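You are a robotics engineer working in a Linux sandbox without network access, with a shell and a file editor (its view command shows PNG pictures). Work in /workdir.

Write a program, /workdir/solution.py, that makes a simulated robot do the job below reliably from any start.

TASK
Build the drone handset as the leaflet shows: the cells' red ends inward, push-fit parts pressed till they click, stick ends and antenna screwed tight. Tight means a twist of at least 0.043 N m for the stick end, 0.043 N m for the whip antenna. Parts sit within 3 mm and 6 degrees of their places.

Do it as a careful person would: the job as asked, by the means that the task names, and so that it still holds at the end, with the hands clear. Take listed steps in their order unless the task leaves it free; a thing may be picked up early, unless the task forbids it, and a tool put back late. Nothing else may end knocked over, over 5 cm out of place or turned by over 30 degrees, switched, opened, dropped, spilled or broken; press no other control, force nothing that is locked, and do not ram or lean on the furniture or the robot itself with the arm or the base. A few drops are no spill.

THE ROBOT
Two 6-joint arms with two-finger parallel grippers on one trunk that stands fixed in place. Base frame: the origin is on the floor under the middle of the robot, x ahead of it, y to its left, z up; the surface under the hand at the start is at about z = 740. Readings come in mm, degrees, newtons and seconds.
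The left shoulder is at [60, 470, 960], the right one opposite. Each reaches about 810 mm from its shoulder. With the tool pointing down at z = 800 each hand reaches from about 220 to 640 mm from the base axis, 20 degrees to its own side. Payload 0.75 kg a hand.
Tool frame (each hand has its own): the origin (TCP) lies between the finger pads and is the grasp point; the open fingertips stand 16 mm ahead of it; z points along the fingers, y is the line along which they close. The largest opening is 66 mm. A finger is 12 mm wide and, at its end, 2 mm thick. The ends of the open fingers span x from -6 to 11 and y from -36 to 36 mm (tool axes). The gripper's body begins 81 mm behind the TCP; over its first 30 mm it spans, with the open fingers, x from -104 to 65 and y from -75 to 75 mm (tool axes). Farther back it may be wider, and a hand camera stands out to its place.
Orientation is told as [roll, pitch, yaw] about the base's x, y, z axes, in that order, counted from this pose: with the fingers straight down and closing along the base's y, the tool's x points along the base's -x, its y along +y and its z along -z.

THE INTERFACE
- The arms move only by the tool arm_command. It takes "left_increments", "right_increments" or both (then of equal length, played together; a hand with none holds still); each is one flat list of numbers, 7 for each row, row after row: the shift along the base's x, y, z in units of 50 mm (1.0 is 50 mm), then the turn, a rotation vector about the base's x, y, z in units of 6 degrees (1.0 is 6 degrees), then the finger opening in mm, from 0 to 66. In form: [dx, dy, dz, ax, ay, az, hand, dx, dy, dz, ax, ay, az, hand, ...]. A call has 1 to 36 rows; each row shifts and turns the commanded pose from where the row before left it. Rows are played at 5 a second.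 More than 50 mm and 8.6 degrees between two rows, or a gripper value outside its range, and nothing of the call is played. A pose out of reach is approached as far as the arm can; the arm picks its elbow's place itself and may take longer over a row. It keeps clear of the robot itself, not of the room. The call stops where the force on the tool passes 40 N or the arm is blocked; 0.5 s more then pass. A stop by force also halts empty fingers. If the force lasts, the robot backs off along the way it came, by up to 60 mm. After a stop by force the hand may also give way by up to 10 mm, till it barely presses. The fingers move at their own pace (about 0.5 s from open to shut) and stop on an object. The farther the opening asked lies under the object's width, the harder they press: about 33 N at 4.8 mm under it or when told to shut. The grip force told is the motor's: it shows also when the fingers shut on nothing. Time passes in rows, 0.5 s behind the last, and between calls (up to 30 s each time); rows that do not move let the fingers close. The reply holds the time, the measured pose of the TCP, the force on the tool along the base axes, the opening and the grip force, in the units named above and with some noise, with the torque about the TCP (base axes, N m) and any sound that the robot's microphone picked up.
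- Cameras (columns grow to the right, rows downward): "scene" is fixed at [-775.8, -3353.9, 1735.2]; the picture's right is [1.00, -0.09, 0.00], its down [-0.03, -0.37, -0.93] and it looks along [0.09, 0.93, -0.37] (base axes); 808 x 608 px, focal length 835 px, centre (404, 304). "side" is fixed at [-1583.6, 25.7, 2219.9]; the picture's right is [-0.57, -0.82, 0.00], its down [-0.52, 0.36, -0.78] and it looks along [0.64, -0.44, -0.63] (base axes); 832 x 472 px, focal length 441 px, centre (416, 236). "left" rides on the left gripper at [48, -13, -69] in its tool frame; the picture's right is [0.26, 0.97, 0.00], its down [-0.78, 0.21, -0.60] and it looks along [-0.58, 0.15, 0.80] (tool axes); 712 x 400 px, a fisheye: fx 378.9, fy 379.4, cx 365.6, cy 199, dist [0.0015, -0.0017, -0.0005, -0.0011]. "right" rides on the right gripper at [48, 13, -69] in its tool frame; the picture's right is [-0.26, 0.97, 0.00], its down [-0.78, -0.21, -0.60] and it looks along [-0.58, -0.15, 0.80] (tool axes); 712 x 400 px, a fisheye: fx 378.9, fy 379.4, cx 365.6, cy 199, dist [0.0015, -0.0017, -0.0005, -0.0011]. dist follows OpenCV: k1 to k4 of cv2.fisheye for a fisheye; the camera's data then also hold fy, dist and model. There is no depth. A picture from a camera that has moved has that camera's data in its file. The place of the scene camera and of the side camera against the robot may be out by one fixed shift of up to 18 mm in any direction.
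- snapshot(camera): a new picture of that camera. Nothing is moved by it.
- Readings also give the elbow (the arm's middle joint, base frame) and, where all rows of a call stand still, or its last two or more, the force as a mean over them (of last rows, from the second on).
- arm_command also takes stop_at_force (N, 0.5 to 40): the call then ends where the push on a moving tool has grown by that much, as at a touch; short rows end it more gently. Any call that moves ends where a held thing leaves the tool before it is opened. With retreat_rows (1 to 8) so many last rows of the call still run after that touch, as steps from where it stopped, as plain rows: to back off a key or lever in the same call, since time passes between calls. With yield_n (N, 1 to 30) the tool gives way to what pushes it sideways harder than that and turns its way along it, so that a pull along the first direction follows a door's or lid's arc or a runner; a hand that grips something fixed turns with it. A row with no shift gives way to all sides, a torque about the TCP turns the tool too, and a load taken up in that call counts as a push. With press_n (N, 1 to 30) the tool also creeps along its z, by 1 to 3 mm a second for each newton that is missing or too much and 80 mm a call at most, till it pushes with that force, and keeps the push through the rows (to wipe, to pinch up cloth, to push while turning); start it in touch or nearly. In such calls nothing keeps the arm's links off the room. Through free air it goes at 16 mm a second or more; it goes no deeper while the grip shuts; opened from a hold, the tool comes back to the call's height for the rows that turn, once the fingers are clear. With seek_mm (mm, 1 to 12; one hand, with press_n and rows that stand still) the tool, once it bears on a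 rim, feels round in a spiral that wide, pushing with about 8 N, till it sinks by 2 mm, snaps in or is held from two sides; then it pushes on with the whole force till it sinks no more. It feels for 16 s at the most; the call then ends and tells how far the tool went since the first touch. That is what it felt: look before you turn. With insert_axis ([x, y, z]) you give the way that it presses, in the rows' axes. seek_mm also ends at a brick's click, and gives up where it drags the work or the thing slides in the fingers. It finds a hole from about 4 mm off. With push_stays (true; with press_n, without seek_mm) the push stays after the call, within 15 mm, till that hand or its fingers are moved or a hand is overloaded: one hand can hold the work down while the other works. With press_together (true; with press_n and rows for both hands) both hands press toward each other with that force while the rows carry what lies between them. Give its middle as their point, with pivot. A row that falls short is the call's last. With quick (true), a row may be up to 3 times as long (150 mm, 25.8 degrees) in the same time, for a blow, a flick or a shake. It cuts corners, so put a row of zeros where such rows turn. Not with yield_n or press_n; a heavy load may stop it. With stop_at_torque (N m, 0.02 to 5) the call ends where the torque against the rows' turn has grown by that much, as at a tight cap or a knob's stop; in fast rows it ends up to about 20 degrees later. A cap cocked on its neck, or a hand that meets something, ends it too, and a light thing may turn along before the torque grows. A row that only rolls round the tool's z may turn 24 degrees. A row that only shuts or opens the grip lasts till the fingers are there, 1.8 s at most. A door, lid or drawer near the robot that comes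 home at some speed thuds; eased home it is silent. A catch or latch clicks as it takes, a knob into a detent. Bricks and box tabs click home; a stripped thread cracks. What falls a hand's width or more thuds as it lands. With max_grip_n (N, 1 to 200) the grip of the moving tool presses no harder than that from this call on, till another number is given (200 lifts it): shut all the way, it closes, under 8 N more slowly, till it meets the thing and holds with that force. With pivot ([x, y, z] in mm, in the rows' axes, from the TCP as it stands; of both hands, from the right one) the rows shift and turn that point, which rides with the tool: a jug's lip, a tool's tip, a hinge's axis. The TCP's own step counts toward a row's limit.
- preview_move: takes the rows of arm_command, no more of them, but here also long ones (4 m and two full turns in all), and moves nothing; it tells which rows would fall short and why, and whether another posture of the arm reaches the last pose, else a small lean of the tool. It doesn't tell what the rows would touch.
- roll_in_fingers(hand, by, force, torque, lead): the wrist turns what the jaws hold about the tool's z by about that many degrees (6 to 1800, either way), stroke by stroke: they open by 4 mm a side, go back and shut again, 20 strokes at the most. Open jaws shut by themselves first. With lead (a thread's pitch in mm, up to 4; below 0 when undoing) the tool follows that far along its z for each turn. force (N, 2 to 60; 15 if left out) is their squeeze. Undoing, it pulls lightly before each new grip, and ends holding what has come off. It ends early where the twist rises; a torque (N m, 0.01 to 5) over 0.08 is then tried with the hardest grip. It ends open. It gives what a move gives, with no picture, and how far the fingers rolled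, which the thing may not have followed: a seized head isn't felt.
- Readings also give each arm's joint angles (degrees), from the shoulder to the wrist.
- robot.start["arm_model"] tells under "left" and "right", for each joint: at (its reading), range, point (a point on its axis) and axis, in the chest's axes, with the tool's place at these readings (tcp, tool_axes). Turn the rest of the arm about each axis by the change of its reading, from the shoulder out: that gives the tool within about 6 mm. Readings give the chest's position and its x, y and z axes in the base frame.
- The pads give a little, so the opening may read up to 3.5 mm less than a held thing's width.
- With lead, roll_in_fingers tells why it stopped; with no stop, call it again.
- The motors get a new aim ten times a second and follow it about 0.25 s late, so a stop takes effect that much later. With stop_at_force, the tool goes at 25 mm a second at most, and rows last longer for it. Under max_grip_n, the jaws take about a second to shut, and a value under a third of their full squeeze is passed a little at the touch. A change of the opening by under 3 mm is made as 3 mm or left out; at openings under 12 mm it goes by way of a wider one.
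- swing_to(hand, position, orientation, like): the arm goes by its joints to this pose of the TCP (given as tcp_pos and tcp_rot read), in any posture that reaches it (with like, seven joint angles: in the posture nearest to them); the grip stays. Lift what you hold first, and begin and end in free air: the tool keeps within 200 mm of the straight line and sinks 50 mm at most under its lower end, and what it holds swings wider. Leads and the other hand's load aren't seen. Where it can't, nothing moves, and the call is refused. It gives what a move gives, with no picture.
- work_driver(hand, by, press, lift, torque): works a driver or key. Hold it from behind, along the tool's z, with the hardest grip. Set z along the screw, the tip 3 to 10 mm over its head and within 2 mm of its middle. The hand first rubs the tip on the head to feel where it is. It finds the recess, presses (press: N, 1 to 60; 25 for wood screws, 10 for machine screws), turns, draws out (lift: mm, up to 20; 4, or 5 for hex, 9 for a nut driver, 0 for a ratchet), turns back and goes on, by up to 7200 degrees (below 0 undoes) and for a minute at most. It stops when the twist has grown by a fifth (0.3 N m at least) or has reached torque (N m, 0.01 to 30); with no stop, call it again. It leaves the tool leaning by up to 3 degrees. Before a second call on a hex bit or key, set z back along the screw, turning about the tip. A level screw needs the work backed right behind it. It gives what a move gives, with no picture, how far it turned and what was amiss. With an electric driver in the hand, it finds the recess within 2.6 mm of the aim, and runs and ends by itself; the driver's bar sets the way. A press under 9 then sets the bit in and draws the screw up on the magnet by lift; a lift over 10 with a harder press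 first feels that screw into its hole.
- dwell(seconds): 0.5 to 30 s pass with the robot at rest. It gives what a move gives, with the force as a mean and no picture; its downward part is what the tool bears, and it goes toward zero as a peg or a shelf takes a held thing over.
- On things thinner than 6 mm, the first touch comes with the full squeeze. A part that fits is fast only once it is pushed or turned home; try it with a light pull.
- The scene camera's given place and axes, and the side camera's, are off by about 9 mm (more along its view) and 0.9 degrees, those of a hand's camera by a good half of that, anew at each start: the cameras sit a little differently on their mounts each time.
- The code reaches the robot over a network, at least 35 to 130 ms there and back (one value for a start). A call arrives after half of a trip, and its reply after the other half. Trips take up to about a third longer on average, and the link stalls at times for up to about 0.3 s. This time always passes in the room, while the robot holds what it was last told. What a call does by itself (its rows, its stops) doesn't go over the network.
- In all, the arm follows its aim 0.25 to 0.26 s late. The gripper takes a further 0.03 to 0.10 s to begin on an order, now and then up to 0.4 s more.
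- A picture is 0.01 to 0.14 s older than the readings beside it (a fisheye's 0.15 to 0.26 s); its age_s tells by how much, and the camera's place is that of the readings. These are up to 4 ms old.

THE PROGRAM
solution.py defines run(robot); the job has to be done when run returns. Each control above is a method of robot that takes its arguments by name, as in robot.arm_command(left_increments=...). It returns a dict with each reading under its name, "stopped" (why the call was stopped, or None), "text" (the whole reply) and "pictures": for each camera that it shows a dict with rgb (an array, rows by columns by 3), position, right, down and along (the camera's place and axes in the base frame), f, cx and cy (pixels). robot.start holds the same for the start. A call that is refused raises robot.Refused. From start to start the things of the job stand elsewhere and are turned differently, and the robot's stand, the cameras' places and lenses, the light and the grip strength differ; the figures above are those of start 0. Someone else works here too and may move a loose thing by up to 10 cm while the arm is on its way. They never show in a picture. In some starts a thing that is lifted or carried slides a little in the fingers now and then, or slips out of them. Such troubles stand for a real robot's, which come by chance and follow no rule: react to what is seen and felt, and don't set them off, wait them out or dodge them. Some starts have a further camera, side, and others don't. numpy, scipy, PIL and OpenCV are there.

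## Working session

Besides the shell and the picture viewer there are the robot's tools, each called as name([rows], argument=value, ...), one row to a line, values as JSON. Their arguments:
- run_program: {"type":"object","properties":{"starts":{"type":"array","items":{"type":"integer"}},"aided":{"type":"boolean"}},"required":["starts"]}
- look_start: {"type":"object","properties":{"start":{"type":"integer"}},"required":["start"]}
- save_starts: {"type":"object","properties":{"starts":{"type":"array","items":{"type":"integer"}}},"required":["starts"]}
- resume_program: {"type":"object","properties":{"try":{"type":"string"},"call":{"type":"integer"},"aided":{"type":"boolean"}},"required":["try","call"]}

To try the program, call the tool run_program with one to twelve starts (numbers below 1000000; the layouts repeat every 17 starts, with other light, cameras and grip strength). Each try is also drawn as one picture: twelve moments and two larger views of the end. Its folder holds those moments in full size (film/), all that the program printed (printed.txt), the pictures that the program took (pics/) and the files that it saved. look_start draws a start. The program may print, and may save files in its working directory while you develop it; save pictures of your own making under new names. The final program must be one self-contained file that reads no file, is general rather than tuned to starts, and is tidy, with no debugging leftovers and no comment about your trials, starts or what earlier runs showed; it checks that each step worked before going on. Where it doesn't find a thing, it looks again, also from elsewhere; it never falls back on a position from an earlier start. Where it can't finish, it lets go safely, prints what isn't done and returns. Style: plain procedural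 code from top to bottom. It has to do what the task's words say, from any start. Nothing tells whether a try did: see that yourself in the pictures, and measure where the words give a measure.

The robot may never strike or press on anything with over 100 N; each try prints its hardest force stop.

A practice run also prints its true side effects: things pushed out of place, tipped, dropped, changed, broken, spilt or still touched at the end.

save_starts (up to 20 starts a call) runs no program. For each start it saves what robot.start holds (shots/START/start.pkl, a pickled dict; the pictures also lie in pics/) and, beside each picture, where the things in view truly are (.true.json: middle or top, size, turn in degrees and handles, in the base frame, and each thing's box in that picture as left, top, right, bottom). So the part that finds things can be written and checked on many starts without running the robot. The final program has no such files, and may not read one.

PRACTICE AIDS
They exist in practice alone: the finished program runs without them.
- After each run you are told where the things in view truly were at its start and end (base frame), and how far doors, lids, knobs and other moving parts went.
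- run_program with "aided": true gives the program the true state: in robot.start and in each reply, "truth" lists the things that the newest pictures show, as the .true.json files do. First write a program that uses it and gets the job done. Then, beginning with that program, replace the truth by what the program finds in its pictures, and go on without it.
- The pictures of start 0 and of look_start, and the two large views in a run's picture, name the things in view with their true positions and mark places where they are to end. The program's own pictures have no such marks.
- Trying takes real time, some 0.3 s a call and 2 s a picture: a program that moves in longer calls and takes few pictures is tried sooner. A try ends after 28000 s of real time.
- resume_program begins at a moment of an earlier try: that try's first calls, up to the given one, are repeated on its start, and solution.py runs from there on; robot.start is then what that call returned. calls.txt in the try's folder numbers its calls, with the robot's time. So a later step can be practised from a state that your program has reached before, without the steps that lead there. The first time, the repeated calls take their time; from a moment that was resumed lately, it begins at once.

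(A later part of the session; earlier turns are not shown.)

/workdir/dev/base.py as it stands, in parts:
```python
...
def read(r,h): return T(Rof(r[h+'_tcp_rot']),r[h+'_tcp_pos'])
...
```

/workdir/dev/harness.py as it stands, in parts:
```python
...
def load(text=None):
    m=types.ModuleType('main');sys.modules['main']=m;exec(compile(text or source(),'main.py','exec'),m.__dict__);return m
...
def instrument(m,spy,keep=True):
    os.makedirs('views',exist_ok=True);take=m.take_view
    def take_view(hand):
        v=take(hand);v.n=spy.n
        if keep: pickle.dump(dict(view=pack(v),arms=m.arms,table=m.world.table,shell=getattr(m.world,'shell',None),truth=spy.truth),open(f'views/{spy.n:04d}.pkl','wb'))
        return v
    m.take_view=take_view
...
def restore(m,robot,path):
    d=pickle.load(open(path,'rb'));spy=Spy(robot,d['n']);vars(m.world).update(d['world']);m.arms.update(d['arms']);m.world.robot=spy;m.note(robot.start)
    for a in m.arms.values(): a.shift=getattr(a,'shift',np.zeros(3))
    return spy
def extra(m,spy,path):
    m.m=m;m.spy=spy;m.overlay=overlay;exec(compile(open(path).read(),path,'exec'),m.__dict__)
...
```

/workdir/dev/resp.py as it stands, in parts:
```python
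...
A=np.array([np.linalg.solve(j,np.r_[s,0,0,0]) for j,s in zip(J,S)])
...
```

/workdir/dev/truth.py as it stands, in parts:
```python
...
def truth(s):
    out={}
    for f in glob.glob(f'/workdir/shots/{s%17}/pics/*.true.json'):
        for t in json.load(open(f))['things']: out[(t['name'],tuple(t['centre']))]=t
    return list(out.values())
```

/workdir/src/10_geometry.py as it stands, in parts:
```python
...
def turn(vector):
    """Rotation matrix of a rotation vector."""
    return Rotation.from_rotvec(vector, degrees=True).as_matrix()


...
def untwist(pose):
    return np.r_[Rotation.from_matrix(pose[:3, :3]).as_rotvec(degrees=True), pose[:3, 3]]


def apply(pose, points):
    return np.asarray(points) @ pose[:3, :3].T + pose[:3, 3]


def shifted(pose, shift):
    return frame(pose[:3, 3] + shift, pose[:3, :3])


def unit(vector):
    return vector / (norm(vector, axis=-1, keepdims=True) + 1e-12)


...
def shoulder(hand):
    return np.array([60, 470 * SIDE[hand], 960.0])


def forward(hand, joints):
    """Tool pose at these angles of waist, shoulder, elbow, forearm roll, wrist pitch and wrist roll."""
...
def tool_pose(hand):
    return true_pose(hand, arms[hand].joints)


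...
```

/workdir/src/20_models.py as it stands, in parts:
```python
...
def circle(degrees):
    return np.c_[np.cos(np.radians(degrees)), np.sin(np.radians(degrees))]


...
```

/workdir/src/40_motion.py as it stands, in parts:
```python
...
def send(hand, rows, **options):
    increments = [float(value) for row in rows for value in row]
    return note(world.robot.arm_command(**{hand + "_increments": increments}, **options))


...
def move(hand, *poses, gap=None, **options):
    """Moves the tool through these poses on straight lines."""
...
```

```bash
cd /workdir && cat src/40_motion.py src/50_calibration.py src/60_survey.py
```

```text
# ---------------------------------------------------------------- moving

OPEN = 66.0
CLEAR_HEIGHT = 140


def send(hand, rows, **options):
    increments = [float(value) for row in rows for value in row]
    return note(world.robot.arm_command(**{hand + "_increments": increments}, **options))


def slacken(hand):
    """Brings the remembered command back into the band that friction allows around the measured joints."""
    joints = arms[hand].joints
    rest = joints - sag(joints)
    arms[hand].aim = np.clip(arms[hand].aim, rest - 1.2 * FRICTION, rest + 1.2 * FRICTION)


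def drive(hand, aims, speed=35.0, pause=2, free=True, **options):
    """Takes the joint command through these aims, the tool on straight lines; tells whether it got there."""
    arm = arms[hand]
    rows = []
    for aim in aims:
        shift = forward(hand, aim)[:3, 3] - forward(hand, arm.aim)[:3, 3]
        change = np.abs(aim - arm.aim)
        count = int(max(norm(shift) / speed, change.max() / 6) + 1)
        while True:
            poses = [forward(hand, joints) for joints in np.linspace(arm.aim, aim, count + 1)]
            turns = [untwist(b @ inv(a))[:3] for a, b in zip(poses, poses[1:])]
            if norm(turns, axis=1).max() < 8:
                break
            count += 1
        rows += [[*shift / count / 50, *step / 6, arm.opening] for step in turns]
        arm.aim = aim
    rows += [[0] * 6 + [arm.opening]] * pause
    stopped = None
    for first in range(0, len(rows), 36):
        stopped = send(hand, rows[first:first + 36], **options)["stopped"]
        if stopped:
            break
    if free or stopped:
        slacken(hand)
    return not stopped


def aim_for(hand, pose, coming_from):
    """The joint command that brings the tool to rest at a pose, given the joint angles that it comes from."""
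    joints = joints_for(hand, pose)
    return joints - sag(joints) + FRICTION * np.clip((joints - coming_from) / 0.3, -1, 1)


def move(hand, *poses, gap=None, **options):
    """Moves the tool through these poses on straight lines."""
    arm = arms[hand]
    if gap is not None:
        arm.opening = float(np.clip(gap, 0, OPEN))
    origins = [arms[hand].joints] + [joints_for(hand, pose) for pose in poses]
    return drive(hand, [aim_for(hand, pose, origin) for pose, origin in zip(poses, origins)], **options)


def nudge(hand, pose, tip=15):
    """A small move to a pose; what friction would keep the big joints from doing, the wrist does for them."""
    arm = arms[hand]
    joints = arm.joints
    lead = np.clip(arm.aim - joints + sag(joints), -FRICTION, FRICTION)
    step = joints_for(hand, pose) - joints
    hold = (np.abs(step) < [0.25, 0.2, 0.3, 0, 0, 0]) & ((step * lead < 0.5 * np.abs(step) * FRICTION) | [1, 0, 1, 0, 0, 0]).astype(bool)
    step[hold] = 0

    def miss(change):
        six = untwist(inv(pose @ frame(tip * Z)) @ true_pose(hand, joints + change) @ frame(tip * Z))
        return six[2:5]

    slopes = np.array([miss(step + 0.01 * np.eye(6)[k]) - miss(step) for k in (3, 4, 5)]).T / 0.01
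    step[3:] -= np.linalg.solve(slopes, miss(step))
    step[np.abs(step) < [0, 0, 0, 0.015, 0.015, 0.12]] = 0
    return drive(hand, [arm.aim + step + np.abs(np.sign(step)) * (FRICTION * np.sign(step) - lead)], speed=10)


def settle(hand, pose, within=0.4, tip=15):
    """Nudges the tool till its tip is at its place, sideways; gives the distance left."""
    for attempt in range(6):
        miss = untwist(inv(pose @ frame(tip * Z)) @ tool_pose(hand) @ frame(tip * Z))
        if attempt == 5 or (norm(miss[3:5]) < within and abs(miss[5]) < 1.5 and abs(miss[2]) < 2 * within):
            return norm(miss[3:5])
        nudge(hand, pose, tip)


def raised(hand, pose):
    """A pose above this one that is clear of everything on the table, drawn back if it would be out of reach."""
    above = shifted(pose, max(0, world.table + CLEAR_HEIGHT - pose[2, 3]) * Z)
    inward = unit((shoulder(hand) - pose[:3, 3]) * [1, 1, 0])
    for back in range(0, 100, 5):
        if reachable(hand, shifted(above, back * inward)):
            return shifted(above, back * inward)
    return above


def parking(hand):
    return frame((290, 450 * SIDE[hand], world.table + 250), TOOL_DOWN)


def travel(hand, pose, gap=None, speed=35.0):
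    """Goes to a pose by way of the clear height, after the other arm has got out of the way."""
    for other in HANDS:
        if other != hand and norm(tool_pose(other)[:3, 3] - parking(other)[:3, 3]) > 60:
            move(other, raised(other, tool_pose(other)), parking(other), pause=0)
    if not move(hand, raised(hand, tool_pose(hand)), raised(hand, pose), pose, gap=gap, speed=speed):
        raise Trouble("the arm was stopped on its way")


def looking(hand, target, distance, azimuth, elevation, roll=0):
    """The tool pose whose camera looks at a point from that far, in that direction, that steeply downward."""
    camera = frame(target, azimuth * Z) @ frame(rotation=(90 + elevation) * Y) @ frame(-distance * Z, (90 + roll) * Z)
    return camera @ inv(arms[hand].mount)


# ---------------------------------------------------------------- calibration

NOMINAL_TABLE = 740.0


def begin(robot):
    """Sets up the records of the two arms and the world from the first readings."""
    picture = robot.start["pictures"]["left"]
    world.robot, world.table = robot, NOMINAL_TABLE
    world.lens = Record(focal=np.array([picture["f"], picture["fy"]]), centre=np.array([picture["cx"], picture["cy"]]),
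                        bend=np.r_[np.asarray(picture["dist"])[::-1], 1])
    arms.update({hand: Record(offsets=np.zeros(6), shift=np.zeros(3), table_colour=None, opening=OPEN) for hand in HANDS})
    note(robot.start)
    for hand, arm in arms.items():
        arm.mount = arm.stated_mount = inv(tool_pose(hand)) @ stated_pose(robot.start["pictures"][hand])
        arm.aim = arm.joints - sag(arm.joints)


def find_mount(hand):
    """Finds where the camera sits on the gripper, from the outlines of the fingers at two openings."""
    arm = arms[hand]
    nominal, nothing, sightings = inv(arm.mount), np.zeros((HEIGHT, WIDTH), bool), []
    prior = spread(0.5, 6)
    for gap in (OPEN, 24):
        move(hand, gap=gap, pause=4)
        view = take_view(hand)
        model = make_model(finger_solids(view.gap))
        starts = [inv(arm.mount)] if sightings else [shifted(nominal, depth * Z) for depth in range(-12, 13, 3)]
        found = search(view, model, starts, 2 if sightings else 12, prior, 3, 5, (10, 6, 4, 2.5), np.eye(3)[:2],
                       hidden=nothing)
        if found.score < 0.5:
            raise Trouble("the fingers were not recognised in the picture")
        sightings.append((found.in_camera, found.information))
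        arm.mount = inv(fuse(nominal, prior, sightings, spread(0.05, 0.05)))
    arm.finger_mount = arm.mount
    arm.opening = OPEN


def adjust(sightings):
    """Finds the joint offsets, camera mounts, table height and shell pose that explain the sightings best.

    The tool's position is taken to read nearly true in a middle posture; each arm is shifted as a whole to that end.
    """
    shell, middle = world.shell, np.array([0, 18, 102, 0, 60, 0.0])
    of_arm = [1.2, 0.4, 0.4, 3, 2, 3, 0.15, 0.15, 0.15, 0.25, 0.25, 0.4, 1.2, 1.2, 1.2]
    scale = np.r_[of_arm, of_arm, 20, 50, 50, 1.5]

    def misses(values):
        for (hand, arm), own in zip(arms.items(), (values * scale)[:30].reshape(2, 15)):
            arm.offsets, arm.mount = own[:6], twist(own[6:12]) @ arm.finger_mount
            arm.shift = own[12:] + (forward(hand, middle) - forward(hand, middle + arm.offsets))[:3, 3]
        yaw, x, y, z = (values * scale)[30:]
        world.table = NOMINAL_TABLE + z
        world.shell = frame((shell[0, 3] + x, shell[1, 3] + y, world.table), turn(yaw * Z) @ shell[:3, :3])
        seen = np.array([untwist(inv(camera_pose(view) @ found.in_camera) @ world.shell) @ weight
                         for view, found, weight in sightings])
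        return seen, 1 / np.sqrt(1 + (seen ** 2).sum(1, keepdims=True) / 16)

    values, each = np.zeros(len(scale)), np.eye(len(scale))
    for step in range(6):
        seen, trust = misses(values)
        trust = trust if step > 1 else 1
        slopes = np.array([((misses(values + 0.01 * one)[0] - seen) * trust).ravel() / 0.01 for one in each]).T
        values -= np.linalg.solve(slopes.T @ slopes + each, slopes.T @ (seen * trust).ravel() + values)
    misses(values)


def sight_shell(view, span, turns):
    """Looks for the bare back shell near where it is expected; gives a sighting for `adjust`, or None."""
    model, camera = MODELS["back shell"], camera_pose(view)
    poses = [inv(camera) @ world.shell @ frame(rotation=degrees * Z) for degrees in turns]
    found = search(view, model, poses, span, spread(4, 15), 3 if span > 10 else 2, 4 if span > 10 else 1, (12, 7, 4))
    found = fit(view, model, found.in_camera, spread(10, 30), (3, 2.5))
    if found.score < 0.42 or found.length < 150:
        return None
    return view, found, np.linalg.cholesky(inv(inv(found.information) + inv(spread(0.12, 0.4))))


def calibrate(hand, sightings):
    """Looks at the back shell in many postures, and adjusts the calibration after each."""
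    count = 0
    for nearest, swing, elevation, roll in ((300, 0, 50, 0), (260, -35, 45, 15), (240, 40, 45, -15), (250, 0, 30, 0),
                                            (200, 0, 72, 0), (200, -80, 55, -15), (200, 80, 55, 15), (200, 130, 65, 0),
                                            (200, -130, 65, 0), (280, 20, 35, 25), (300, -20, 65, -25),
                                            (280, -15, 35, -25)):
        target = world.shell[:3, 3] + 10 * Z
        poses = [looking(hand, target, distance, heading(target - shoulder(hand)) + swing, elevation, roll)
                 for distance in range(nearest, 420, 20)]
        poses = [pose for pose in poses if reachable(hand, pose, 3) and pose[2, 3] > world.table + 105]
        if not poses:
            continue
        move(hand, poses[0]) if count else travel(hand, poses[0])
        sighting = sight_shell(take_view(hand), 40 if count < 3 else 10, (-4, 0, 4) if count < 3 else (0,))
        if sighting:
            count += 1
            sightings.append(sighting)
            adjust(sightings)
    if count < 3:
        raise Trouble("the back shell was not seen well enough to calibrate the %s arm" % hand)


# ---------------------------------------------------------------- survey

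def on_plane(view, pixels, height):
    """Where the rays of these pixels meet the level plane that high above the table."""
    camera = camera_pose(view)
    directions = rays(np.asarray(pixels, float)) @ camera[:3, :3].T
    drop = np.minimum(directions[..., 2:], -0.05)
    return camera[:3, 3] + directions * (world.table + height - camera[2, 3]) / drop


def look_round(hand, shift=0):
    """Pictures of this arm's half of the table."""
    views = []
    columns = (90, 240, 390, 540) if hand == "left" else (-330, -200, -70)
    for x, distance, elevation, ys in ((370, 290, 72, columns), (600, 310, 56, columns[::-1])):
        for y in ys:
            target = np.array([x + shift, y + shift, world.table])
            pose = looking(hand, target, distance, 0.6 * heading(target - shoulder(hand)) + shift, elevation)
            if reachable(hand, pose):
                move(hand, pose, gap=OPEN) if views else travel(hand, pose, OPEN)
                views.append(take_view(hand))
    return views


def find_shell(views):
    """Finds the back shell as a large grey patch that its model fits; gives a sighting of it, or None."""
    patches = []
    for view in views:
        red, green, blue = cv2.split(cv2.GaussianBlur(view.image, (0, 0), 2))
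        grey = view.free & (blue > 0.9 * red) & (blue < 1.5 * red) & (green < 1.3 * red) & (green > 0.1) & (green < 0.55)
        grey = cv2.morphologyEx(grey.astype(np.uint8), cv2.MORPH_CLOSE, np.ones((15, 15)))
        for contour in cv2.findContours(grey, cv2.RETR_EXTERNAL, cv2.CHAIN_APPROX_SIMPLE)[0]:
            centre, sides, slant = cv2.minAreaRect(on_plane(view, contour[:, 0], 15)[:, :2].astype(np.float32))
            patches.append((norm(np.sort(sides) - [140, 184]), centre, slant, view))
    for _, centre, slant, view in sorted(patches, key=lambda patch: patch[0])[:6]:
        world.shell = frame((*centre, world.table), slant * Z)
        sighting = sight_shell(view, 20, [quarter + fine for quarter in range(0, 360, 90) for fine in (-4, 0, 4)])
        if sighting:
            seen = camera_pose(view) @ sighting[1].in_camera
            world.shell = frame((*seen[:2, 3], world.table), heading(seen[:, 0]) * Z)
            return sighting
    return None
```

```bash
cd /workdir && cat dev/harness.py dev/mech.py dev/resp.py dev/truth.py tr; cat solution.py; ls runs shots
```

```text
import os;os.environ["OMP_NUM_THREADS"]="1";os.environ["OPENBLAS_NUM_THREADS"]="1"
import sys,glob,pickle,time,types,traceback,re
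import numpy as np,cv2
cv2.setNumThreads(1)
np.set_printoptions(precision=2,suppress=True,linewidth=200)
def source(): return ''.join(open(f).read() for f in sorted(glob.glob('/workdir/src/*.py')))
def load(text=None):
    m=types.ModuleType('main');sys.modules['main']=m;exec(compile(text or source(),'main.py','exec'),m.__dict__);return m
class Spy:
    def __init__(s,robot,n=0):
        s.robot=robot;s.start=robot.start;s.Refused=robot.Refused;s.n=n;s.f=open('trace.txt','w',buffering=1);s.truth={};s.t0=time.time();s.note(robot.start);s.last=robot.start
    def note(s,r):
        if r.get('truth'): s.truth=r['truth']
    def say(s,*a): print(f'[{s.n}]',*a,file=s.f)
    def __getattr__(s,name):
        def call(**kw):
            r=getattr(s.robot,name)(**kw);s.n+=1;s.note(r)
            if name=='snapshot': s.rgb=r['pictures'][kw['camera']]['rgb'];return r
            s.last=r;h=kw.get('hand') or ('right' if 'right_increments' in kw else 'left')
            extra=[l for l in r['text'].split('\n') if not re.match(r'(time|left_|right_|chest|left joints|right joints)',l)]
            rows=len(kw.get(h+'_increments',[]))//7
            s.say(' ',name[:4],h[0],rows,{k:v for k,v in kw.items() if 'incr' not in k and k!='hand'} or '',r[h+'_tcp_pos'],r[h+'_tcp_rot'],'F',r.get(h+'_mean force',r[h+'_ft_force']),'g',r[h+'_finger_gap'],r[h+'_grip_force'],'t',r['time'],r['stopped'] or '',' / '.join(extra))
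            return r
        return call
def overlay(m,view,model,pose,name,label='',crop=True,im=None,**scene):
    e=m.outline(view,model,pose,**scene);s=2
    if im is None: im=cv2.resize((255*np.clip(view.image[...,::-1],0,1)**.8).astype(np.uint8),None,fx=s,fy=s,interpolation=cv2.INTER_CUBIC)
    if len(e.points):
        u=(m.project(m.apply(pose,e.points))+.5)*s-.5
        for p,n in zip(u,e.across):
            t=np.array([n[1],-n[0]])*.7;cv2.line(im,tuple(((p-t)*16).astype(int)),tuple(((p+t)*16).astype(int)),(255,0,255),1,cv2.LINE_AA,4)
    if name is None: return im
    im=im[::-1,::-1].copy();cv2.putText(im,label,(5,20),0,.7,(0,255,255),2);cv2.imwrite(name,im,[1,88])
def pack(v):
    d=dict(vars(v));d.pop('cache',None);d['image']=(np.clip(v.image,0,1.59)*160).round().astype(np.uint8);return d
def unpack(m,d):
    v=m.Record(**d);v.image=d['image'].astype(np.float32)/160;return v
def instrument(m,spy,keep=True):
    os.makedirs('views',exist_ok=True);take=m.take_view
    def take_view(hand):
        v=take(hand);v.n=spy.n
        if keep: pickle.dump(dict(view=pack(v),arms=m.arms,table=m.world.table,shell=getattr(m.world,'shell',None),truth=spy.truth),open(f'views/{spy.n:04d}.pkl','wb'))
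        return v
    m.take_view=take_view
def checkpoint(m,spy,name):
    w={k:v for k,v in vars(m.world).items() if k not in('robot','reading')}
    pickle.dump(dict(n=spy.n,world=w,arms=m.arms),open(f'cp_{name}.pkl','wb'));spy.say('CHECKPOINT',name)
def restore(m,robot,path):
    d=pickle.load(open(path,'rb'));spy=Spy(robot,d['n']);vars(m.world).update(d['world']);m.arms.update(d['arms']);m.world.robot=spy;m.note(robot.start)
    for a in m.arms.values(): a.shift=getattr(a,'shift',np.zeros(3))
    return spy
def extra(m,spy,path):
    m.m=m;m.spy=spy;m.overlay=overlay;exec(compile(open(path).read(),path,'exec'),m.__dict__)
def plot(grid,name,w=370,h=240):
    rows=[]
    for row in grid:
        ims=[]
        for x,Ys in row:
            im=np.full((h,w,3),255,np.uint8);Ys=np.array(Ys,float).reshape(len(x),-1);lo,hi=Ys.min(),Ys.max()+1e-9;x=np.array(x,float)
            for y,c in zip(Ys.T,((0,0,220),(0,160,0),(220,0,0),(0,0,0))):
                p=np.c_[40+(x-x.min())/np.ptp(x)*(w-50),h-15-(y-lo)/(hi-lo)*(h-25)].astype(np.int32);cv2.polylines(im,[p],False,c,1,cv2.LINE_AA)
                for q in p: cv2.circle(im,tuple(q),2,c,-1)
            for t,p in ((f'{hi:.2f}',(0,12)),(f'{lo:.2f}',(0,h-15)),(f'{x.min():.2f}',(40,h-2)),(f'{x.max():.2f}',(w-45,h-2))): cv2.putText(im,t,p,0,.4,(0,0,0))
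            ims.append(im)
        rows.append(np.hstack(ims))
    cv2.imwrite(name,np.vstack(rows))
# quick mechanics helpers, executed inside the main module
SEATS={'main board':(0,6,FLOOR,0),'display':(0,-10,FLOOR+8.1,0),'radio module':(0,24.8,FLOOR+8.1,0),'fan':(0,24.8,FLOOR+18.1,0),'speaker':(0,-50,FLOOR,0)}
def flat(p): return frame((*p[:2,3],world.table),heading(p[:,0])*Z)
def locate(h,kind,pose,turns=(0,),span=10,name=None):
    v=take_view(h);c=camera_pose(v)
    poses=[inv(c)@frame(pose[:3,3],turn(a*Z)@pose[:3,:3]) for a in turns]
    f=search(v,MODELS[kind],poses,span,spread((.7,.7,10),(10,10,1),pose),2,6,(8,4,2.5))
    if name: overlay(m,v,MODELS[kind],f.in_camera,name)
    p=c@f.in_camera;spy.say('locate',kind,round(f.score,2),untwist(inv(pose)@p));return p
def take(h,kind,pose,yaw,tip,width,turns=(0,)):
    def grip(pose): return pose@frame((0,0,tip+15),yaw*Z)@frame(rotation=TOOL_DOWN)@frame(-2*X)
    travel(h,shifted(grip(pose),50*Z),gap=OPEN)
    p=locate(h,kind,pose,turns,name=f'loc{spy.n}.jpg')
    g=grip(p)
    if (g[:3,0]@grip(pose)[:3,0])<0: yaw+=180;g=grip(p)
    move(h,shifted(g,18*Z),gap=width+14);spy.say('settle',settle(h,shifted(g,18*Z),.7))
    move(h,g,speed=10);spy.say('at',untwist(inv(g)@tool_pose(h)))
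    move(h,gap=0,pause=4,max_grip_n=200)
    held=inv(tool_pose(h))@p;spy.say('held',untwist(inv(inv(g)@p)@held),arms[h].gap)
    want=inv(g)@p;held=frame((held[0,3],want[1,3],held[2,3]),want[:3,:3])
    move(h,shifted(g,70*Z))
    v=take_view(h);f=fit(v,MODELS[kind],inv(arms[h].mount)@held,spread((1,2,1),(1.5,.4,1),held),(10,6,4,2.5))
    overlay(m,v,MODELS[kind],f.in_camera,f'held{spy.n}.jpg')
    new=arms[h].mount@f.in_camera;spy.say('inhand',round(f.score,2),untwist(new@inv(held)));return new
def hover(h,kind,held,seat,fitted,height,off=np.eye(4)):
    solids=list(SOLIDS['back shell'])
    for k,s in fitted: solids+=moved(SOLIDS[k],s)
    model=make_model(solids,2)
    for it in range(4):
        goal=world.shell@seat@off@frame(height*Z)@inv(held)
        if it==0: move(h,goal,speed=15)
        settle(h,goal,.25)
        v=take_view(h);c=camera_pose(v)
        part=inv(arms[h].mount)@held;sh=inv(c)@world.shell
        hid=~v.free|silhouette(SOLIDS[kind],part,3)
        fs=fit(v,model,sh,spread((.5,.5,1),(2,2,1)),(10,6,4,2.5),hidden=hid)
        fp=fit(v,MODELS[kind],part,spread((.7,1,.7),(.7,.3,.5),held),(5,3,2.5),others=moved(solids,inv(part)@fs.in_camera))
        world.shell=c@fs.in_camera;held=arms[h].mount@fp.in_camera
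        err=untwist(inv(fs.in_camera@seat@off)@fp.in_camera)
        spy.say('hover',round(fs.score,2),round(fp.score,2),'err',err,'dshell',untwist(inv(sh)@fs.in_camera),'dpart',untwist(inv(part)@fp.in_camera))
        im=overlay(m,v,model,fs.in_camera,None,hidden=hid);overlay(m,v,MODELS[kind],fp.in_camera,f'hov{spy.n}.jpg',im=im)
        if norm(err[3:5])<.35 and abs(err[2])<.6: break
    return held
def report(h,held,seat,tag): spy.say(tag,untwist(inv(world.shell@seat)@tool_pose(h)@held))
def look(h,kind,held,seat,fitted,tag):
    solids=list(SOLIDS['back shell'])
    for k,s in fitted: solids+=moved(SOLIDS[k],s)
    model=make_model(solids,2)
    v=take_view(h);c=camera_pose(v)
    part=inv(arms[h].mount)@held;sh=inv(c)@world.shell
    hid=~v.free|silhouette(SOLIDS[kind],part,3)
    fs=fit(v,model,sh,spread((.5,.5,1),(2,2,1)),(14,10,6,4,2.5),hidden=hid)
    fp=fit(v,MODELS[kind],part,spread((1,2,1),(1,.4,1),held),(8,5,3,2.5),others=moved(solids,inv(part)@fs.in_camera))
    world.shell=c@fs.in_camera;held=arms[h].mount@fp.in_camera
    spy.say(tag,round(fs.score,2),round(fp.score,2),'err',untwist(inv(fs.in_camera@seat)@fp.in_camera).round(1),'dshell',untwist(inv(sh)@fs.in_camera).round(1),'dpart',untwist(inv(part)@fp.in_camera).round(1))
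    im=overlay(m,v,model,fs.in_camera,None,hidden=hid);overlay(m,v,MODELS[kind],fp.in_camera,f'hov{spy.n}.jpg',im=im)
    return held
import sys;sys.path.insert(0,'/workdir/dev')
from harness import *
m=load();globals().update({k:v for k,v in vars(m).items() if not k.startswith('__')})
L=pickle.load(open(glob.glob('runs/021*/log.pkl')[0],'rb'));h='left'
def jac(q):
    p=forward(h,q);return np.array([np.r_[(forward(h,q+.01*d)[:3,3]-p[:3,3]),untwist(forward(h,q+.01*d)@inv(p))[:3]]/.01 for d in np.eye(6)]).T
J=np.array([jac(l[0]) for l in L]);F0,S,F1=(np.array([l[k] for l in L]) for k in (1,2,4));DQ=np.array([l[3]-l[0] for l in L])
A=np.array([np.linalg.solve(j,np.r_[s,0,0,0]) for j,s in zip(J,S)])
# which linear map takes force to lead?  d(lead)=A-DQ
for name,Jv in (('tcp',J[:,:3,:3]),('wrist',np.array([jac(l[0])[:3,:3]-np.cross(jac(l[0])[3:,:3].T,199.8*forward(h,l[0])[:3,2]).T*np.pi/180 for l in L]))):
    T=-np.einsum('nij,ni->nj',Jv,F1-F0)*180/np.pi/1000
    for j in range(3):
        c=np.linalg.lstsq((A-DQ)[:,:3],T[:,j],rcond=None)[0];print(name,j,c,'res',(T[:,j]-(A-DQ)[:,:3]@c).std().round(2),'of',T[:,j].std().round(2))
pickle.dump((J,F0,S,F1,DQ,A),open('/tmp/resp.pkl','wb'))
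import json,glob,numpy as np
def truth(s):
    out={}
    for f in glob.glob(f'/workdir/shots/{s%17}/pics/*.true.json'):
        for t in json.load(open(f))['things']: out[(t['name'],tuple(t['centre']))]=t
    return list(out.values())
#!/bin/bash
# usage: tr RUN [from] [to]
f=$(ls -d /workdir/runs/$1* | head -1)/trace.txt
awk -v a=${2:-0} -v b=${3:-99999} '{n=$1; gsub(/[\[\]]/,"",n); if (n+0>=a && n+0<=b) print}' $f | sed -e 's/ arm_//' -e 's/stops so far: [0-9]*, the hardest at [0-9]* N//' -e 's/, /,/g' -e 's/  */ /g' | cut -c1-${W:-230}
import sys;sys.path.insert(0,'/workdir/dev')
from harness import *
def run(robot):
    m=load();spy=restore(m,robot,'/workdir/runs/014_start7/cp_hover.pkl');instrument(m,spy);extra(m,spy,'/workdir/dev/mech.py')
    globals().update({k:v for k,v in vars(m).items() if not k.startswith('__')})
    h='left';arm=arms[h];rng=np.random.default_rng(1)
    p=tool_pose(h);move(h,shifted(p,70*Z));log=[]
    for d in ((0,0,62),(60,-70,62),(-90,80,70)):
        move(h,shifted(p,d));cum=np.zeros(3)
        for k in range(70):
            s=rng.normal(size=3)*rng.choice([.5,1,2])*[1,1,1.5]-.15*cum;cum+=s;q=arm.joints;F=spy.last['left_ft_force']
            r=send(h,[[*s/50,0,0,0,0],[0]*7]);log.append((q,np.array(F),s,arm.joints,np.array(r['left_ft_force'])))
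    pickle.dump(log,open('log.pkl','wb'))
runs:
002_start1
003_start0
004_start5
005_start5
006_start0
006_start3
006_start5
006_start8
007_start3
007_start5
008_start3
008_start7
009_start3
009_start7
010_start7
011_start7
012_start0
012_start1
012_start2
012_start3
012_start4
012_start7
013_start7
014_start7
015_start7
016_start7
017_start7
018_start7
019_start7
020_start7
021_start7

shots:
0
1
10
11
12
13
14
15
16
2
3
4
5
6
7
8
9
```

View /workdir/start0/pics/000_right.png

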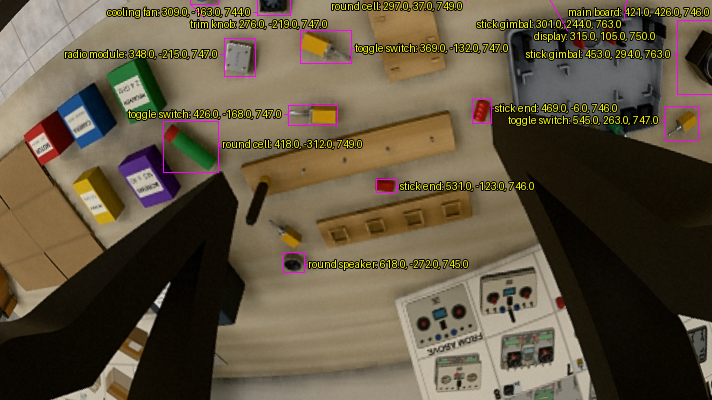

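```bash
cd /workdir && ls -t v | head -40; ls pics | head; ls runs/012_start7 runs/021_start7; python3 - <<'E'
import sys;sys.path.insert(0,'dev')
from truth import *
for s in (7,):
    for t in sorted(truth(s),key=lambda t:t['name']): print(t['name'],t['centre'],t['size'],t.get('yaw'),t.get('tilt'))
E
```

```text
a.png
a.jpg
a.txt
b.png
b.txt
m2.png
m1.png
m0.png
all2b.png
all2a.png
all1b.png
all1a.png
all0b.png
all0a.png
016_left.png
014_left.png
011_left.png
009_left.png
005_left.png
runs/012_start7:
calls.txt
cp_cal.pkl
film
film.png
pics
printed.txt
solution.py
survey.pkl
trace.txt
views

runs/021_start7:
calls.txt
film
film.png
log.pkl
pics
printed.txt
solution.py
trace.txt
views
cooling fan [363.0, -24.0, 744.0] [23.0, 23.0, 8.0] -95.0 0
display [435.0, -285.0, 750.0] [38.0, 26.0, 21.0] 35.0 0
main board [394.0, 436.0, 746.0] [44.0, 76.0, 12.0] -144.0 0
radio module [325.0, -197.0, 747.0] [28.0, 24.0, 14.0] 167.0 0
round cell [320.0, 149.0, 749.0] [65.0, 18.0, 18.0] -119.0 0
round cell [403.0, -203.0, 749.0] [65.0, 18.0, 18.0] -37.0 0
round speaker [273.0, -37.0, 745.0] [26.0, 26.0, 11.0] 30.0 0
stick end [655.0, 151.0, 746.0] [13.0, 13.0, 20.0] -162.0 90
stick end [622.0, -61.0, 746.0] [13.0, 13.0, 20.0] 104.0 90
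stick gimbal [317.0, 53.0, 763.0] [46.0, 46.0, 47.0] -159.0 0
stick gimbal [346.0, 259.0, 763.0] [46.0, 46.0, 47.0] 135.0 0
toggle switch [316.0, -290.0, 747.0] [14.0, 14.0, 48.0] -22.0 90
toggle switch [551.0, -131.0, 749.0] [14.0, 14.0, 48.0] 137.0 85
toggle switch [543.0, -161.0, 749.0] [14.0, 14.0, 48.0] -180.0 109
trim knob [745.0, -260.0, 747.0] [17.0, 17.0, 15.0] 111.0 0
trim knob [324.0, -46.0, 747.0] [17.0, 17.0, 15.0] 142.0 0
```

```bash
cd /workdir && cat > solution.py <<'E'
import sys;sys.path.insert(0,'/workdir/dev')
from harness import *
def run(robot):
    m=load();spy=restore(m,robot,'/workdir/runs/014_start7/cp_hover.pkl');instrument(m,spy);extra(m,spy,'/workdir/dev/mech.py')
    globals().update({k:v for k,v in vars(m).items() if not k.startswith('__')})
    h='left';arm=arms[h];rng=np.random.default_rng(1)
    p=tool_pose(h);move(h,shifted(p,70*Z));log=[]
    def go(points):
        d=np.diff(np.vstack([np.zeros(3),points]),axis=0)
        send(h,[[*s/50,0,0,0,0] for s in d]);return tool_pose(h)
    for d in ((0,0,62),(60,-70,62)):
        move(h,shifted(p,d));R=unit((tool_pose(h)[:3,3]-shoulder(h))*[1,1,0]);T=np.cross(Z,R);B=np.array([R,T,Z])
        for mode in (0,1):
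          cum=np.zeros(3);extra_z=0
          for k in range(20):
            off=np.r_[rng.uniform(-1.5,1.5,2),0]*(k>=8)
            if mode==0: pts=np.array([[-5,-5,16],[-5,-5,16],[1.2,1.7,10],[1.2,1.7,7],[0,0,4],[0,0,2],[0,0,0]])
            else: pts=np.array([[-5,-5,16],[-5,-5,16],[-2,-2,10],[0,0,6],[0,0,3],[0,0,0]])
            a=go((pts+off-cum)@B);b=go(np.array([[0,0,-1.5],[0,0,-3]]));cum=off+[0,0,-3]
            log.append((d,mode,k,off,B@apply(a,15*Z),B@apply(b,15*Z),untwist(a@inv(p))[:3]))
          go(np.array([-cum])@B)
    pickle.dump(log,open('log.pkl','wb'))
E
```

```text
(no output)
```

resume_program(try="014_start7", call=184, aided=true)

```text
start 7: the program ran to its end; ended at 525 s after 167 calls; force stops 0; side effects: none; picture: runs/022_start7/film.png
truly, at the start (base frame, mm): main board middle [394.0, 436.0, 746.0], turned -144.0 degrees; round speaker middle [273.0, -37.0, 745.0], turned 30.0 degrees; round cell middle [320.0, 149.0, 749.0], turned -119.0 degrees; stick gimbal middle [317.0, 53.0, 763.0], turned -159.0 degrees; round cell middle [403.0, -203.0, 749.0], turned -37.0 degrees; stick gimbal middle [346.0, 259.0, 763.0], turned 135.0 degrees; radio module middle [325.0, -197.0, 747.0], turned 167.0 degrees; cooling fan middle [363.0, -24.0, 744.0], turned -95.0 degrees; display middle [435.0, -285.0, 750.0], turned 35.0 degrees; stick end middle [655.0, 151.0, 746.0], turned -162.0 degrees; trim knob middle [745.0, -260.0, 747.0], turned 111.0 degrees; stick end middle [622.0, -61.0, 746.0], turned 104.0 degrees; trim knob middle [324.0, -46.0, 747.0], turned 142.0 degrees; toggle switch middle [316.0, -290.0, 747.0], turned -22.0 degrees; toggle switch middle [551.0, -131.0, 749.0], turned 137.0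 degrees; toggle switch middle [543.0, -161.0, 749.0], turned -180.0 degrees
truly, at the end (base frame, mm): main board middle [547.0, 147.0, 759.0], turned -90.0 degrees; round speaker middle [273.0, -37.0, 745.0], turned 30.0 degrees; round cell middle [320.0, 149.0, 749.0], turned -119.0 degrees; stick gimbal middle [317.0, 53.0, 763.0], turned -159.0 degrees; round cell middle [403.0, -203.0, 749.0], turned -37.0 degrees; stick gimbal middle [346.0, 259.0, 763.0], turned 135.0 degrees; radio module middle [325.0, -197.0, 747.0], turned 167.0 degrees; cooling fan middle [363.0, -24.0, 744.0], turned -95.0 degrees; display middle [435.0, -285.0, 750.0], turned 35.0 degrees; stick end middle [655.0, 151.0, 746.0], turned -162.0 degrees; trim knob middle [745.0, -260.0, 747.0], turned 111.0 degrees; stick end middle [622.0, -61.0, 746.0], turned 104.0 degrees; trim knob middle [324.0, -46.0, 747.0], turned 142.0 degrees; toggle switch middle [316.0, -290.0, 747.0], turned -22.0 degrees; toggle switch middle [551.0, -131.0, 749.0], turned 137.0 degrees; toggle switch middle [543.0, -161.0, 749.0], turned -180.0 degrees
```

```bash
cd /workdir && python3 - <<'E'
import pickle,numpy as np
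np.set_printoptions(precision=2,suppress=True,linewidth=200)
L=pickle.load(open('runs/022_start7/log.pkl','rb'))
for i in range(0,80,20):
    G=L[i:i+20];off=np.array([g[3] for g in G]);a=np.array([g[4] for g in G]);b=np.array([g[5] for g in G]);r=np.array([g[6] for g in G])
    e=a-off;e-=e[0];print(G[0][:2]);print(e.T);print('desc',(b-a).mean(0),(b-a).std(0),'rot std',r.std(0))
E
```

```text
((0, 0, 62), 0)
[[ 0.    0.81 -0.04 -0.12  0.04 -1.39  0.24  0.14 -2.49  0.19  0.32 -0.64 -1.36 -1.29 -0.28 -0.19 -0.36 -1.42 -0.15 -1.42]
 [ 0.   -1.01 -0.6  -0.41 -0.45 -1.41  0.55 -0.73  0.1  -0.28 -0.65  0.94  0.99  1.17  0.84  1.06  0.48  2.04  1.05  1.14]
 [ 0.    0.59  0.69  1.58 -0.9  -1.32  0.13 -0.31 -0.42  0.98 -0.3  -0.57 -0.28 -0.46  0.22  0.19 -0.08 -0.96  0.29  0.43]]
desc [ 0.68  0.07 -2.41] [0.49 0.15 0.49] rot std [0.07 0.13 0.04]
((0, 0, 62), 1)
[[ 0.    0.6   0.6  -1.3  -0.29 -0.61 -0.15 -0.04 -1.03 -0.15 -0.11 -0.56 -1.   -0.14  0.64 -1.44 -1.11  0.39 -0.64 -1.86]
 [ 0.    0.09  0.09  0.2   0.18  0.05  0.32  0.17 -0.94 -0.23 -1.56 -1.3  -0.24 -1.16 -1.41 -0.23 -1.32 -1.09 -0.97 -0.82]
 [ 0.    1.75  1.75  0.43  1.29  0.53  1.25  1.95  0.5   1.48  1.54  1.39  1.29  1.85  3.24  0.72  0.9   1.64  1.58  0.82]]
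desc [ 1.07  0.04 -2.29] [0.43 0.17 0.71] rot std [0.08 0.12 0.05]
((60, -70, 62), 0)
[[ 0.   -1.75  0.2   0.42  0.95 -0.24  1.37  1.89  0.87  1.51  1.28  1.56  1.23  0.85  1.22  2.21  2.09  1.59  1.07  2.28]
 [ 0.    0.11 -0.46  0.27  0.51  0.48  0.67 -0.06 -0.32 -0.39  0.33  0.18  0.88  1.25 -0.14  0.24 -0.13  0.11 -1.51 -0.64]
 [ 0.   -2.82  0.1  -0.2  -0.19 -0.87  0.8   0.8  -0.47  0.4  -0.47  0.7   0.13 -0.27 -1.77  0.1  -0.2   0.23 -1.46  1.6 ]]
desc [ 0.07  0.03 -2.55] [0.55 0.12 0.83] rot std [0.06 0.08 0.04]
((60, -70, 62), 1)
[[ 0.    1.34  0.78  0.41  1.79  0.52  1.57  0.22 -0.11  2.42  0.5   0.09  1.26  0.68  3.32 -0.05  0.59 -1.14  1.57  1.8 ]
 [ 0.    0.24  0.27  0.27  0.42  0.58  0.04  0.15 -0.38  1.05  0.88  1.58 -0.13 -0.12  1.3   0.75 -0.07  0.3   1.13 -0.64]
 [ 0.   -0.34 -0.9  -1.2  -0.23 -1.39  0.07 -0.79 -1.46  1.13 -1.06 -1.86 -1.09 -1.66 -0.07 -1.46 -2.26 -2.79  0.14  4.47]]
desc [ 1.29  0.04 -1.84] [0.87 0.14 0.92] rot std [0.16 0.18 0.01]
```

```bash
cd /workdir && W=150 ./tr 022 186 203; W=150 ./tr 022 269 285; tail -3 runs/022_start7/calls.txt | cut -c1-300
```

```text
[186] l 3 [471.5,214.6,835.2] [-4.8,-0.9,-1.1] F [-7.76,3.39,1.22] g 42.6 29.9 t 296.1 
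[187] l 7 [475.0,213.1,838.2] [-5.0,-1.6,-0.9] F [-0.7,0.4,3.5] g 42.6 29.8 t 298.1 
[188] l 2 [475.2,212.7,836.0] [-5.0,-1.7,-0.9] F [0.1,-0.6,2.1] g 42.6 29.9 t 299.0 
[189] l 7 [475.1,211.8,838.8] [-5.0,-1.7,-1.0] F [0.8,-0.1,2.2] g 42.6 30.3 t 301.0 
[190] l 2 [475.2,211.8,836.6] [-5.0,-1.7,-1.0] F [0.8,-1.0,3.3] g 42.6 30.0 t 301.9 
[191] l 7 [474.6,212.6,838.9] [-5.0,-1.7,-1.0] F [-0.5,-0.8,3.2] g 42.6 30.1 t 303.9 
[192] l 2 [475.6,212.3,835.9] [-5.0,-1.8,-1.0] F [1.3,-1.6,4.0] g 42.6 29.4 t 304.8 
[193] l 7 [474.6,212.8,839.8] [-5.0,-1.8,-1.0] F [2.1,-0.4,3.4] g 42.6 29.9 t 306.8 
[194] l 2 [474.9,212.6,836.8] [-5.0,-1.7,-1.0] F [0.4,-0.1,2.2] g 42.6 29.9 t 307.7 
[195] l 7 [474.8,212.7,837.3] [-5.0,-1.6,-1.0] F [-1.0,-0.7,3.1] g 42.6 30.3 t 309.7 
[196] l 2 [475.1,212.5,835.1] [-5.0,-1.7,-1.0] F [1.4,-1.4,2.5] g 42.6 30.2 t 310.6 
[197] l 7 [473.1,212.5,836.8] [-4.8,-1.3,-1.0] F [-5.0,0.7,2.8] g 42.6 30.5 t 312.6 
[198] l 2 [474.3,212.2,834.9] [-4.9,-1.6,-1.1] F [-1.4,-0.2,2.2] g 42.6 29.8 t 313.5 
[199] l 7 [475.5,213.4,838.3] [-4.9,-1.5,-1.0] F [-1.8,0.1,2.6] g 42.6 30.1 t 315.5 
[200] l 2 [475.8,213.3,835.8] [-5.0,-1.7,-0.9] F [1.9,-1.2,2.6] g 42.6 30.1 t 316.4 
[201] l 7 [474.7,212.4,837.9] [-5.0,-1.7,-1.0] F [0.5,-0.3,2.9] g 42.6 30.3 t 318.4 
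[202] l 2 [475.2,212.4,835.8] [-5.0,-1.8,-1.0] F [1.0,-1.7,4.0] g 42.6 29.8 t 319.3 
[203] l 7 [471.9,214.7,837.7] [-4.8,-1.3,-1.0] F [-4.8,2.2,2.1] g 42.6 29.6 t 321.3 
[269] l 8 [531.7,146.1,839.7] [-5.1,-1.2,-1.4] F [-12.86,9.05,0.23] g 42.6 29.6 t 411.8 
[270] l 7 [533.6,140.6,842.9] [-5.5,-2.0,-1.6] F [2.8,-2.1,3.2] g 42.6 29.2 t 413.7 
[271] l 2 [533.4,140.8,840.2] [-5.5,-2.0,-1.6] F [1.5,-1.6,2.9] g 42.6 29.7 t 414.7 
[272] l 7 [532.3,141.6,840.0] [-5.3,-1.7,-1.6] F [4.4,-4.2,2.0] g 42.6 30.0 t 416.6 
[273] l 2 [532.3,141.8,838.1] [-5.3,-1.7,-1.6] F [-2.6,2.1,1.2] g 42.6 30.2 t 417.6 
[274] l 7 [533.5,140.1,843.0] [-5.5,-2.0,-1.6] F [2.3,-2.2,2.9] g 42.6 30.6 t 419.5 
[275] l 2 [533.5,140.4,840.2] [-5.5,-2.0,-1.6] F [2.0,-0.8,2.3] g 42.6 30.0 t 420.5 
[276] l 7 [534.1,140.6,842.7] [-5.5,-2.0,-1.6] F [3.6,-2.2,3.1] g 42.6 29.8 t 422.4 
[277] l 2 [534.4,140.3,840.9] [-5.5,-2.0,-1.6] F [1.4,-1.5,2.6] g 42.6 30.1 t 423.4 
[278] l 7 [534.7,140.5,842.7] [-5.5,-1.9,-1.6] F [2.9,-2.4,2.8] g 42.6 29.6 t 425.3 
[279] l 2 [534.0,140.7,839.6] [-5.4,-1.9,-1.6] F [2.6,-1.8,2.2] g 42.6 29.6 t 426.3 
[280] l 7 [533.7,141.1,842.0] [-5.4,-1.9,-1.6] F [-1.0,0.1,2.8] g 42.6 30.3 t 428.2 
[281] l 2 [533.2,141.4,837.5] [-5.3,-1.7,-1.6] F [-7.1,3.6,1.8] g 42.6 29.9 t 429.2 
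[282] l 7 [535.1,140.4,843.7] [-5.5,-2.0,-1.6] F [2.6,-1.0,3.0] g 42.6 29.8 t 431.1 
[283] l 2 [534.8,140.7,840.5] [-5.5,-2.0,-1.6] F [1.7,-1.5,3.6] g 42.6 30.2 t 432.1 
[284] l 7 [535.1,139.5,843.7] [-5.5,-2.0,-1.7] F [2.6,-1.7,2.3] g 42.6 30.2 t 434.0 
[285] l 2 [535.0,139.9,841.0] [-5.5,-2.0,-1.6] F [1.3,-2.2,3.1] g 42.6 30.3 t 435.0 
349 523.7 s arm_command
350 524.7 s arm_command
351 525.4 s arm_command
```

```bash
cd /workdir && cat > /tmp/r2.py <<'E'
exec(open('/workdir/dev/resp.py').read().split('# which')[0])
Q=np.array([l[0] for l in L])
Jw=np.array([j[:3,:3]-np.cross(j[3:,:3].T,199.8*forward(h,q)[:3,2]).T*np.pi/180 for j,q in zip(J,Q)])
T0=-np.einsum('nij,ni->nj',Jw,F0)*180/np.pi/1000
kp=np.array([1.0,2.7,2.1]);lead=T0/kp
ims=[]
def sc(x,y,w=400,h=300):
    im=np.full((h,w,3),255,np.uint8)
    X=lambda v:int(10+(v-x.min())/np.ptp(x)*(w-20));Y=lambda v:int(h-10-(v-y.min())/np.ptp(y)*(h-20))
    cv2.line(im,(X(0),0),(X(0),h),(200,200,200));cv2.line(im,(0,Y(0)),(w,Y(0)),(200,200,200))
    for k,(a,b) in enumerate(zip(x,y)): cv2.circle(im,(X(a),Y(b)),2,((0,0,220),(0,160,0),(220,0,0))[k//70],-1)
    cv2.putText(im,f'x {x.min():.2f}..{x.max():.2f} y {y.min():.2f}..{y.max():.2f}',(5,12),0,.45,(0,0,0));return im
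r1=[sc(lead[:,j]+A[:,j],DQ[:,j]) for j in range(3)];r2=[sc(A[:,j],DQ[:,j]) for j in range(3,6)]
T1=-np.einsum('nij,ni->nj',Jw,F1)*180/np.pi/1000
r3=[sc(T1[:,j]/kp[j],DQ[:,j]) for j in range(3)]
cv2.imwrite('v/a.png',np.vstack([np.hstack(r) for r in (r1,r2,r3)]))
E
python3 /tmp/r2.py
```

```text
(no output)
```

View /workdir/v/a.png

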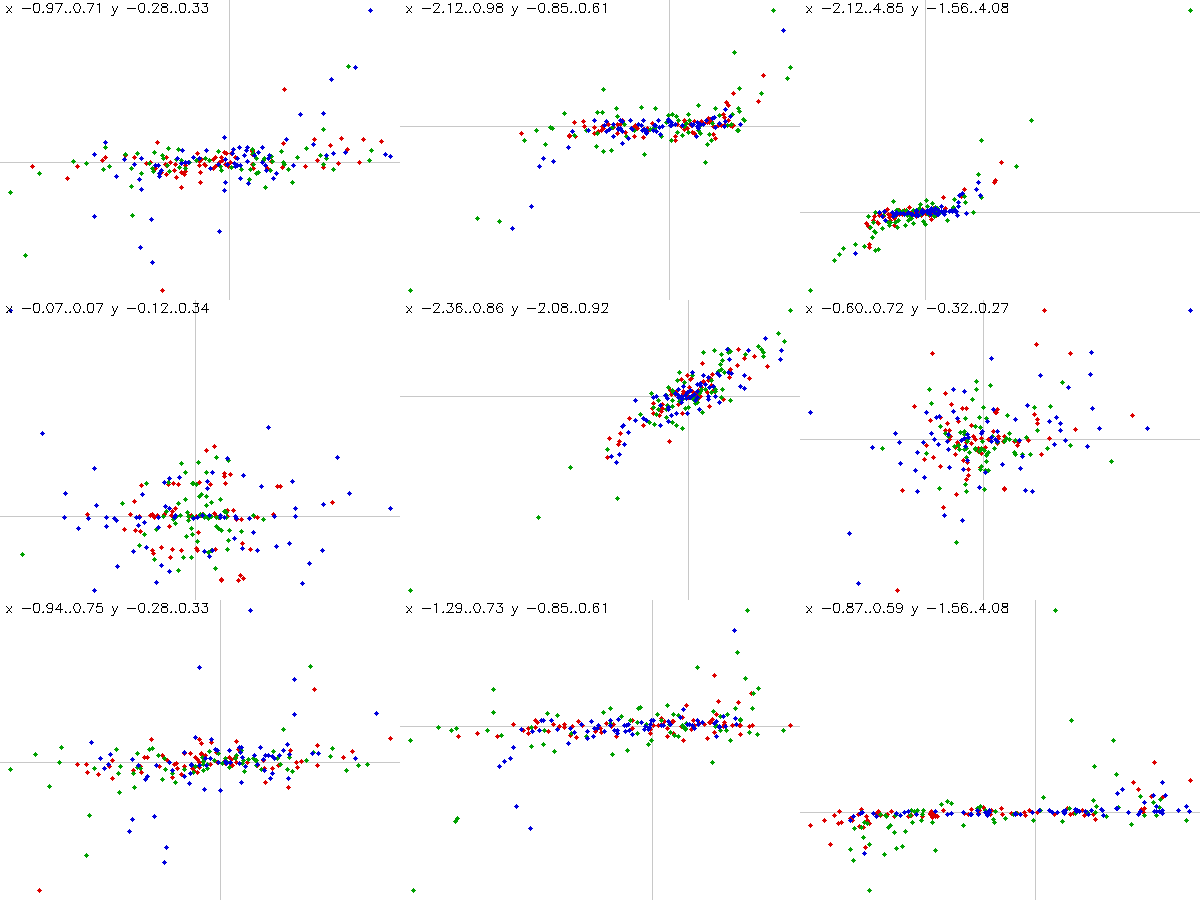

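```bash
cd /workdir && cat > /tmp/r3.py <<'E'
exec(open('/workdir/dev/resp.py').read().split('# which')[0])
Q=np.array([l[0] for l in L]);Q1=np.array([l[3] for l in L])
tip=lambda q:apply(forward(h,q),15*Z)
D=np.array([tip(b)-tip(a) for a,b in zip(Q,Q1)])
Jt=np.array([np.array([(tip(q+.01*d)-tip(q))/.01 for d in np.eye(6)]).T for q in Q])
Rz=np.array([turn(-q[0]*Z) for q in Q]);D=np.einsum('nij,nj->ni',Rz,D);Jt=Rz@Jt
Jw=np.array([j[:3,:3]-np.cross(j[3:,:3].T,199.8*forward(h,q)[:3,2]).T*np.pi/180 for j,q in zip(J,Q)])
T0=-np.einsum('nij,ni->nj',Jw,F0)*180/np.pi/1000/[1,2.7,2.1]
def run(p,useF):
    band=p[:6];creep=p[6:9];mix=p[9:12]*useF;bias=p[12:15];lead=np.zeros(6);out=[]
    for k in range(len(L)):
        if k%70==0: lead=np.r_[T0[k]-bias,0,0,0]
        lead[:3]+=mix*(T0[k]-bias-lead[:3])
        l=lead+A[k];dq=l-np.clip(l,-band,band);dq[:3]+=creep*np.clip(l,-band,band)[:3]
        out.append(Jt[k]@dq-D[k])
        lead=l-np.r_[DQ[k,:3],dq[3:]];lead=np.clip(lead,-band,band)
    return np.array(out)
for useF in (0,1):
    r=least_squares(lambda p:np.r_[run(p,useF).ravel(),.05*p],np.r_[.25,.7,.5,.1,.05,.3,.05,.05,.05,.3,.3,.3,0,-.25,-.15],loss='soft_l1',f_scale=.4,diff_step=1e-2)
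    e=run(r.x,useF);print(r.x,'rms',e.std(0),'median',np.median(abs(e),0),'motion',D.std(0))
    for g in range(3): print(e[70*g:70*g+70].std(0),np.hypot(*(tip(Q[70*g])-shoulder(h))[:2]).round())
E
python3 /tmp/r3.py
```

```text
[ 0.36  0.79  0.55  0.13  0.06  0.    0.05  0.    0.11  0.   -0.    0.    0.05 -0.12 -0.1 ] rms [0.57 0.26 0.57] median [0.31 0.07 0.16] motion [1.4  0.43 1.72]
[0.56 0.29 0.49] 485.0
[0.61 0.22 0.79] 579.0
[0.53 0.28 0.35] 370.0
[ 0.33  0.92  0.57  0.18  0.08  0.    0.04  0.03  0.1   0.03  0.32  0.33 -0.   -0.34 -0.07] rms [0.48 0.27 0.54] median [0.28 0.07 0.15] motion [1.4  0.43 1.72]
[0.44 0.37 0.41] 485.0
[0.55 0.21 0.68] 579.0
[0.42 0.19 0.46] 370.0
```

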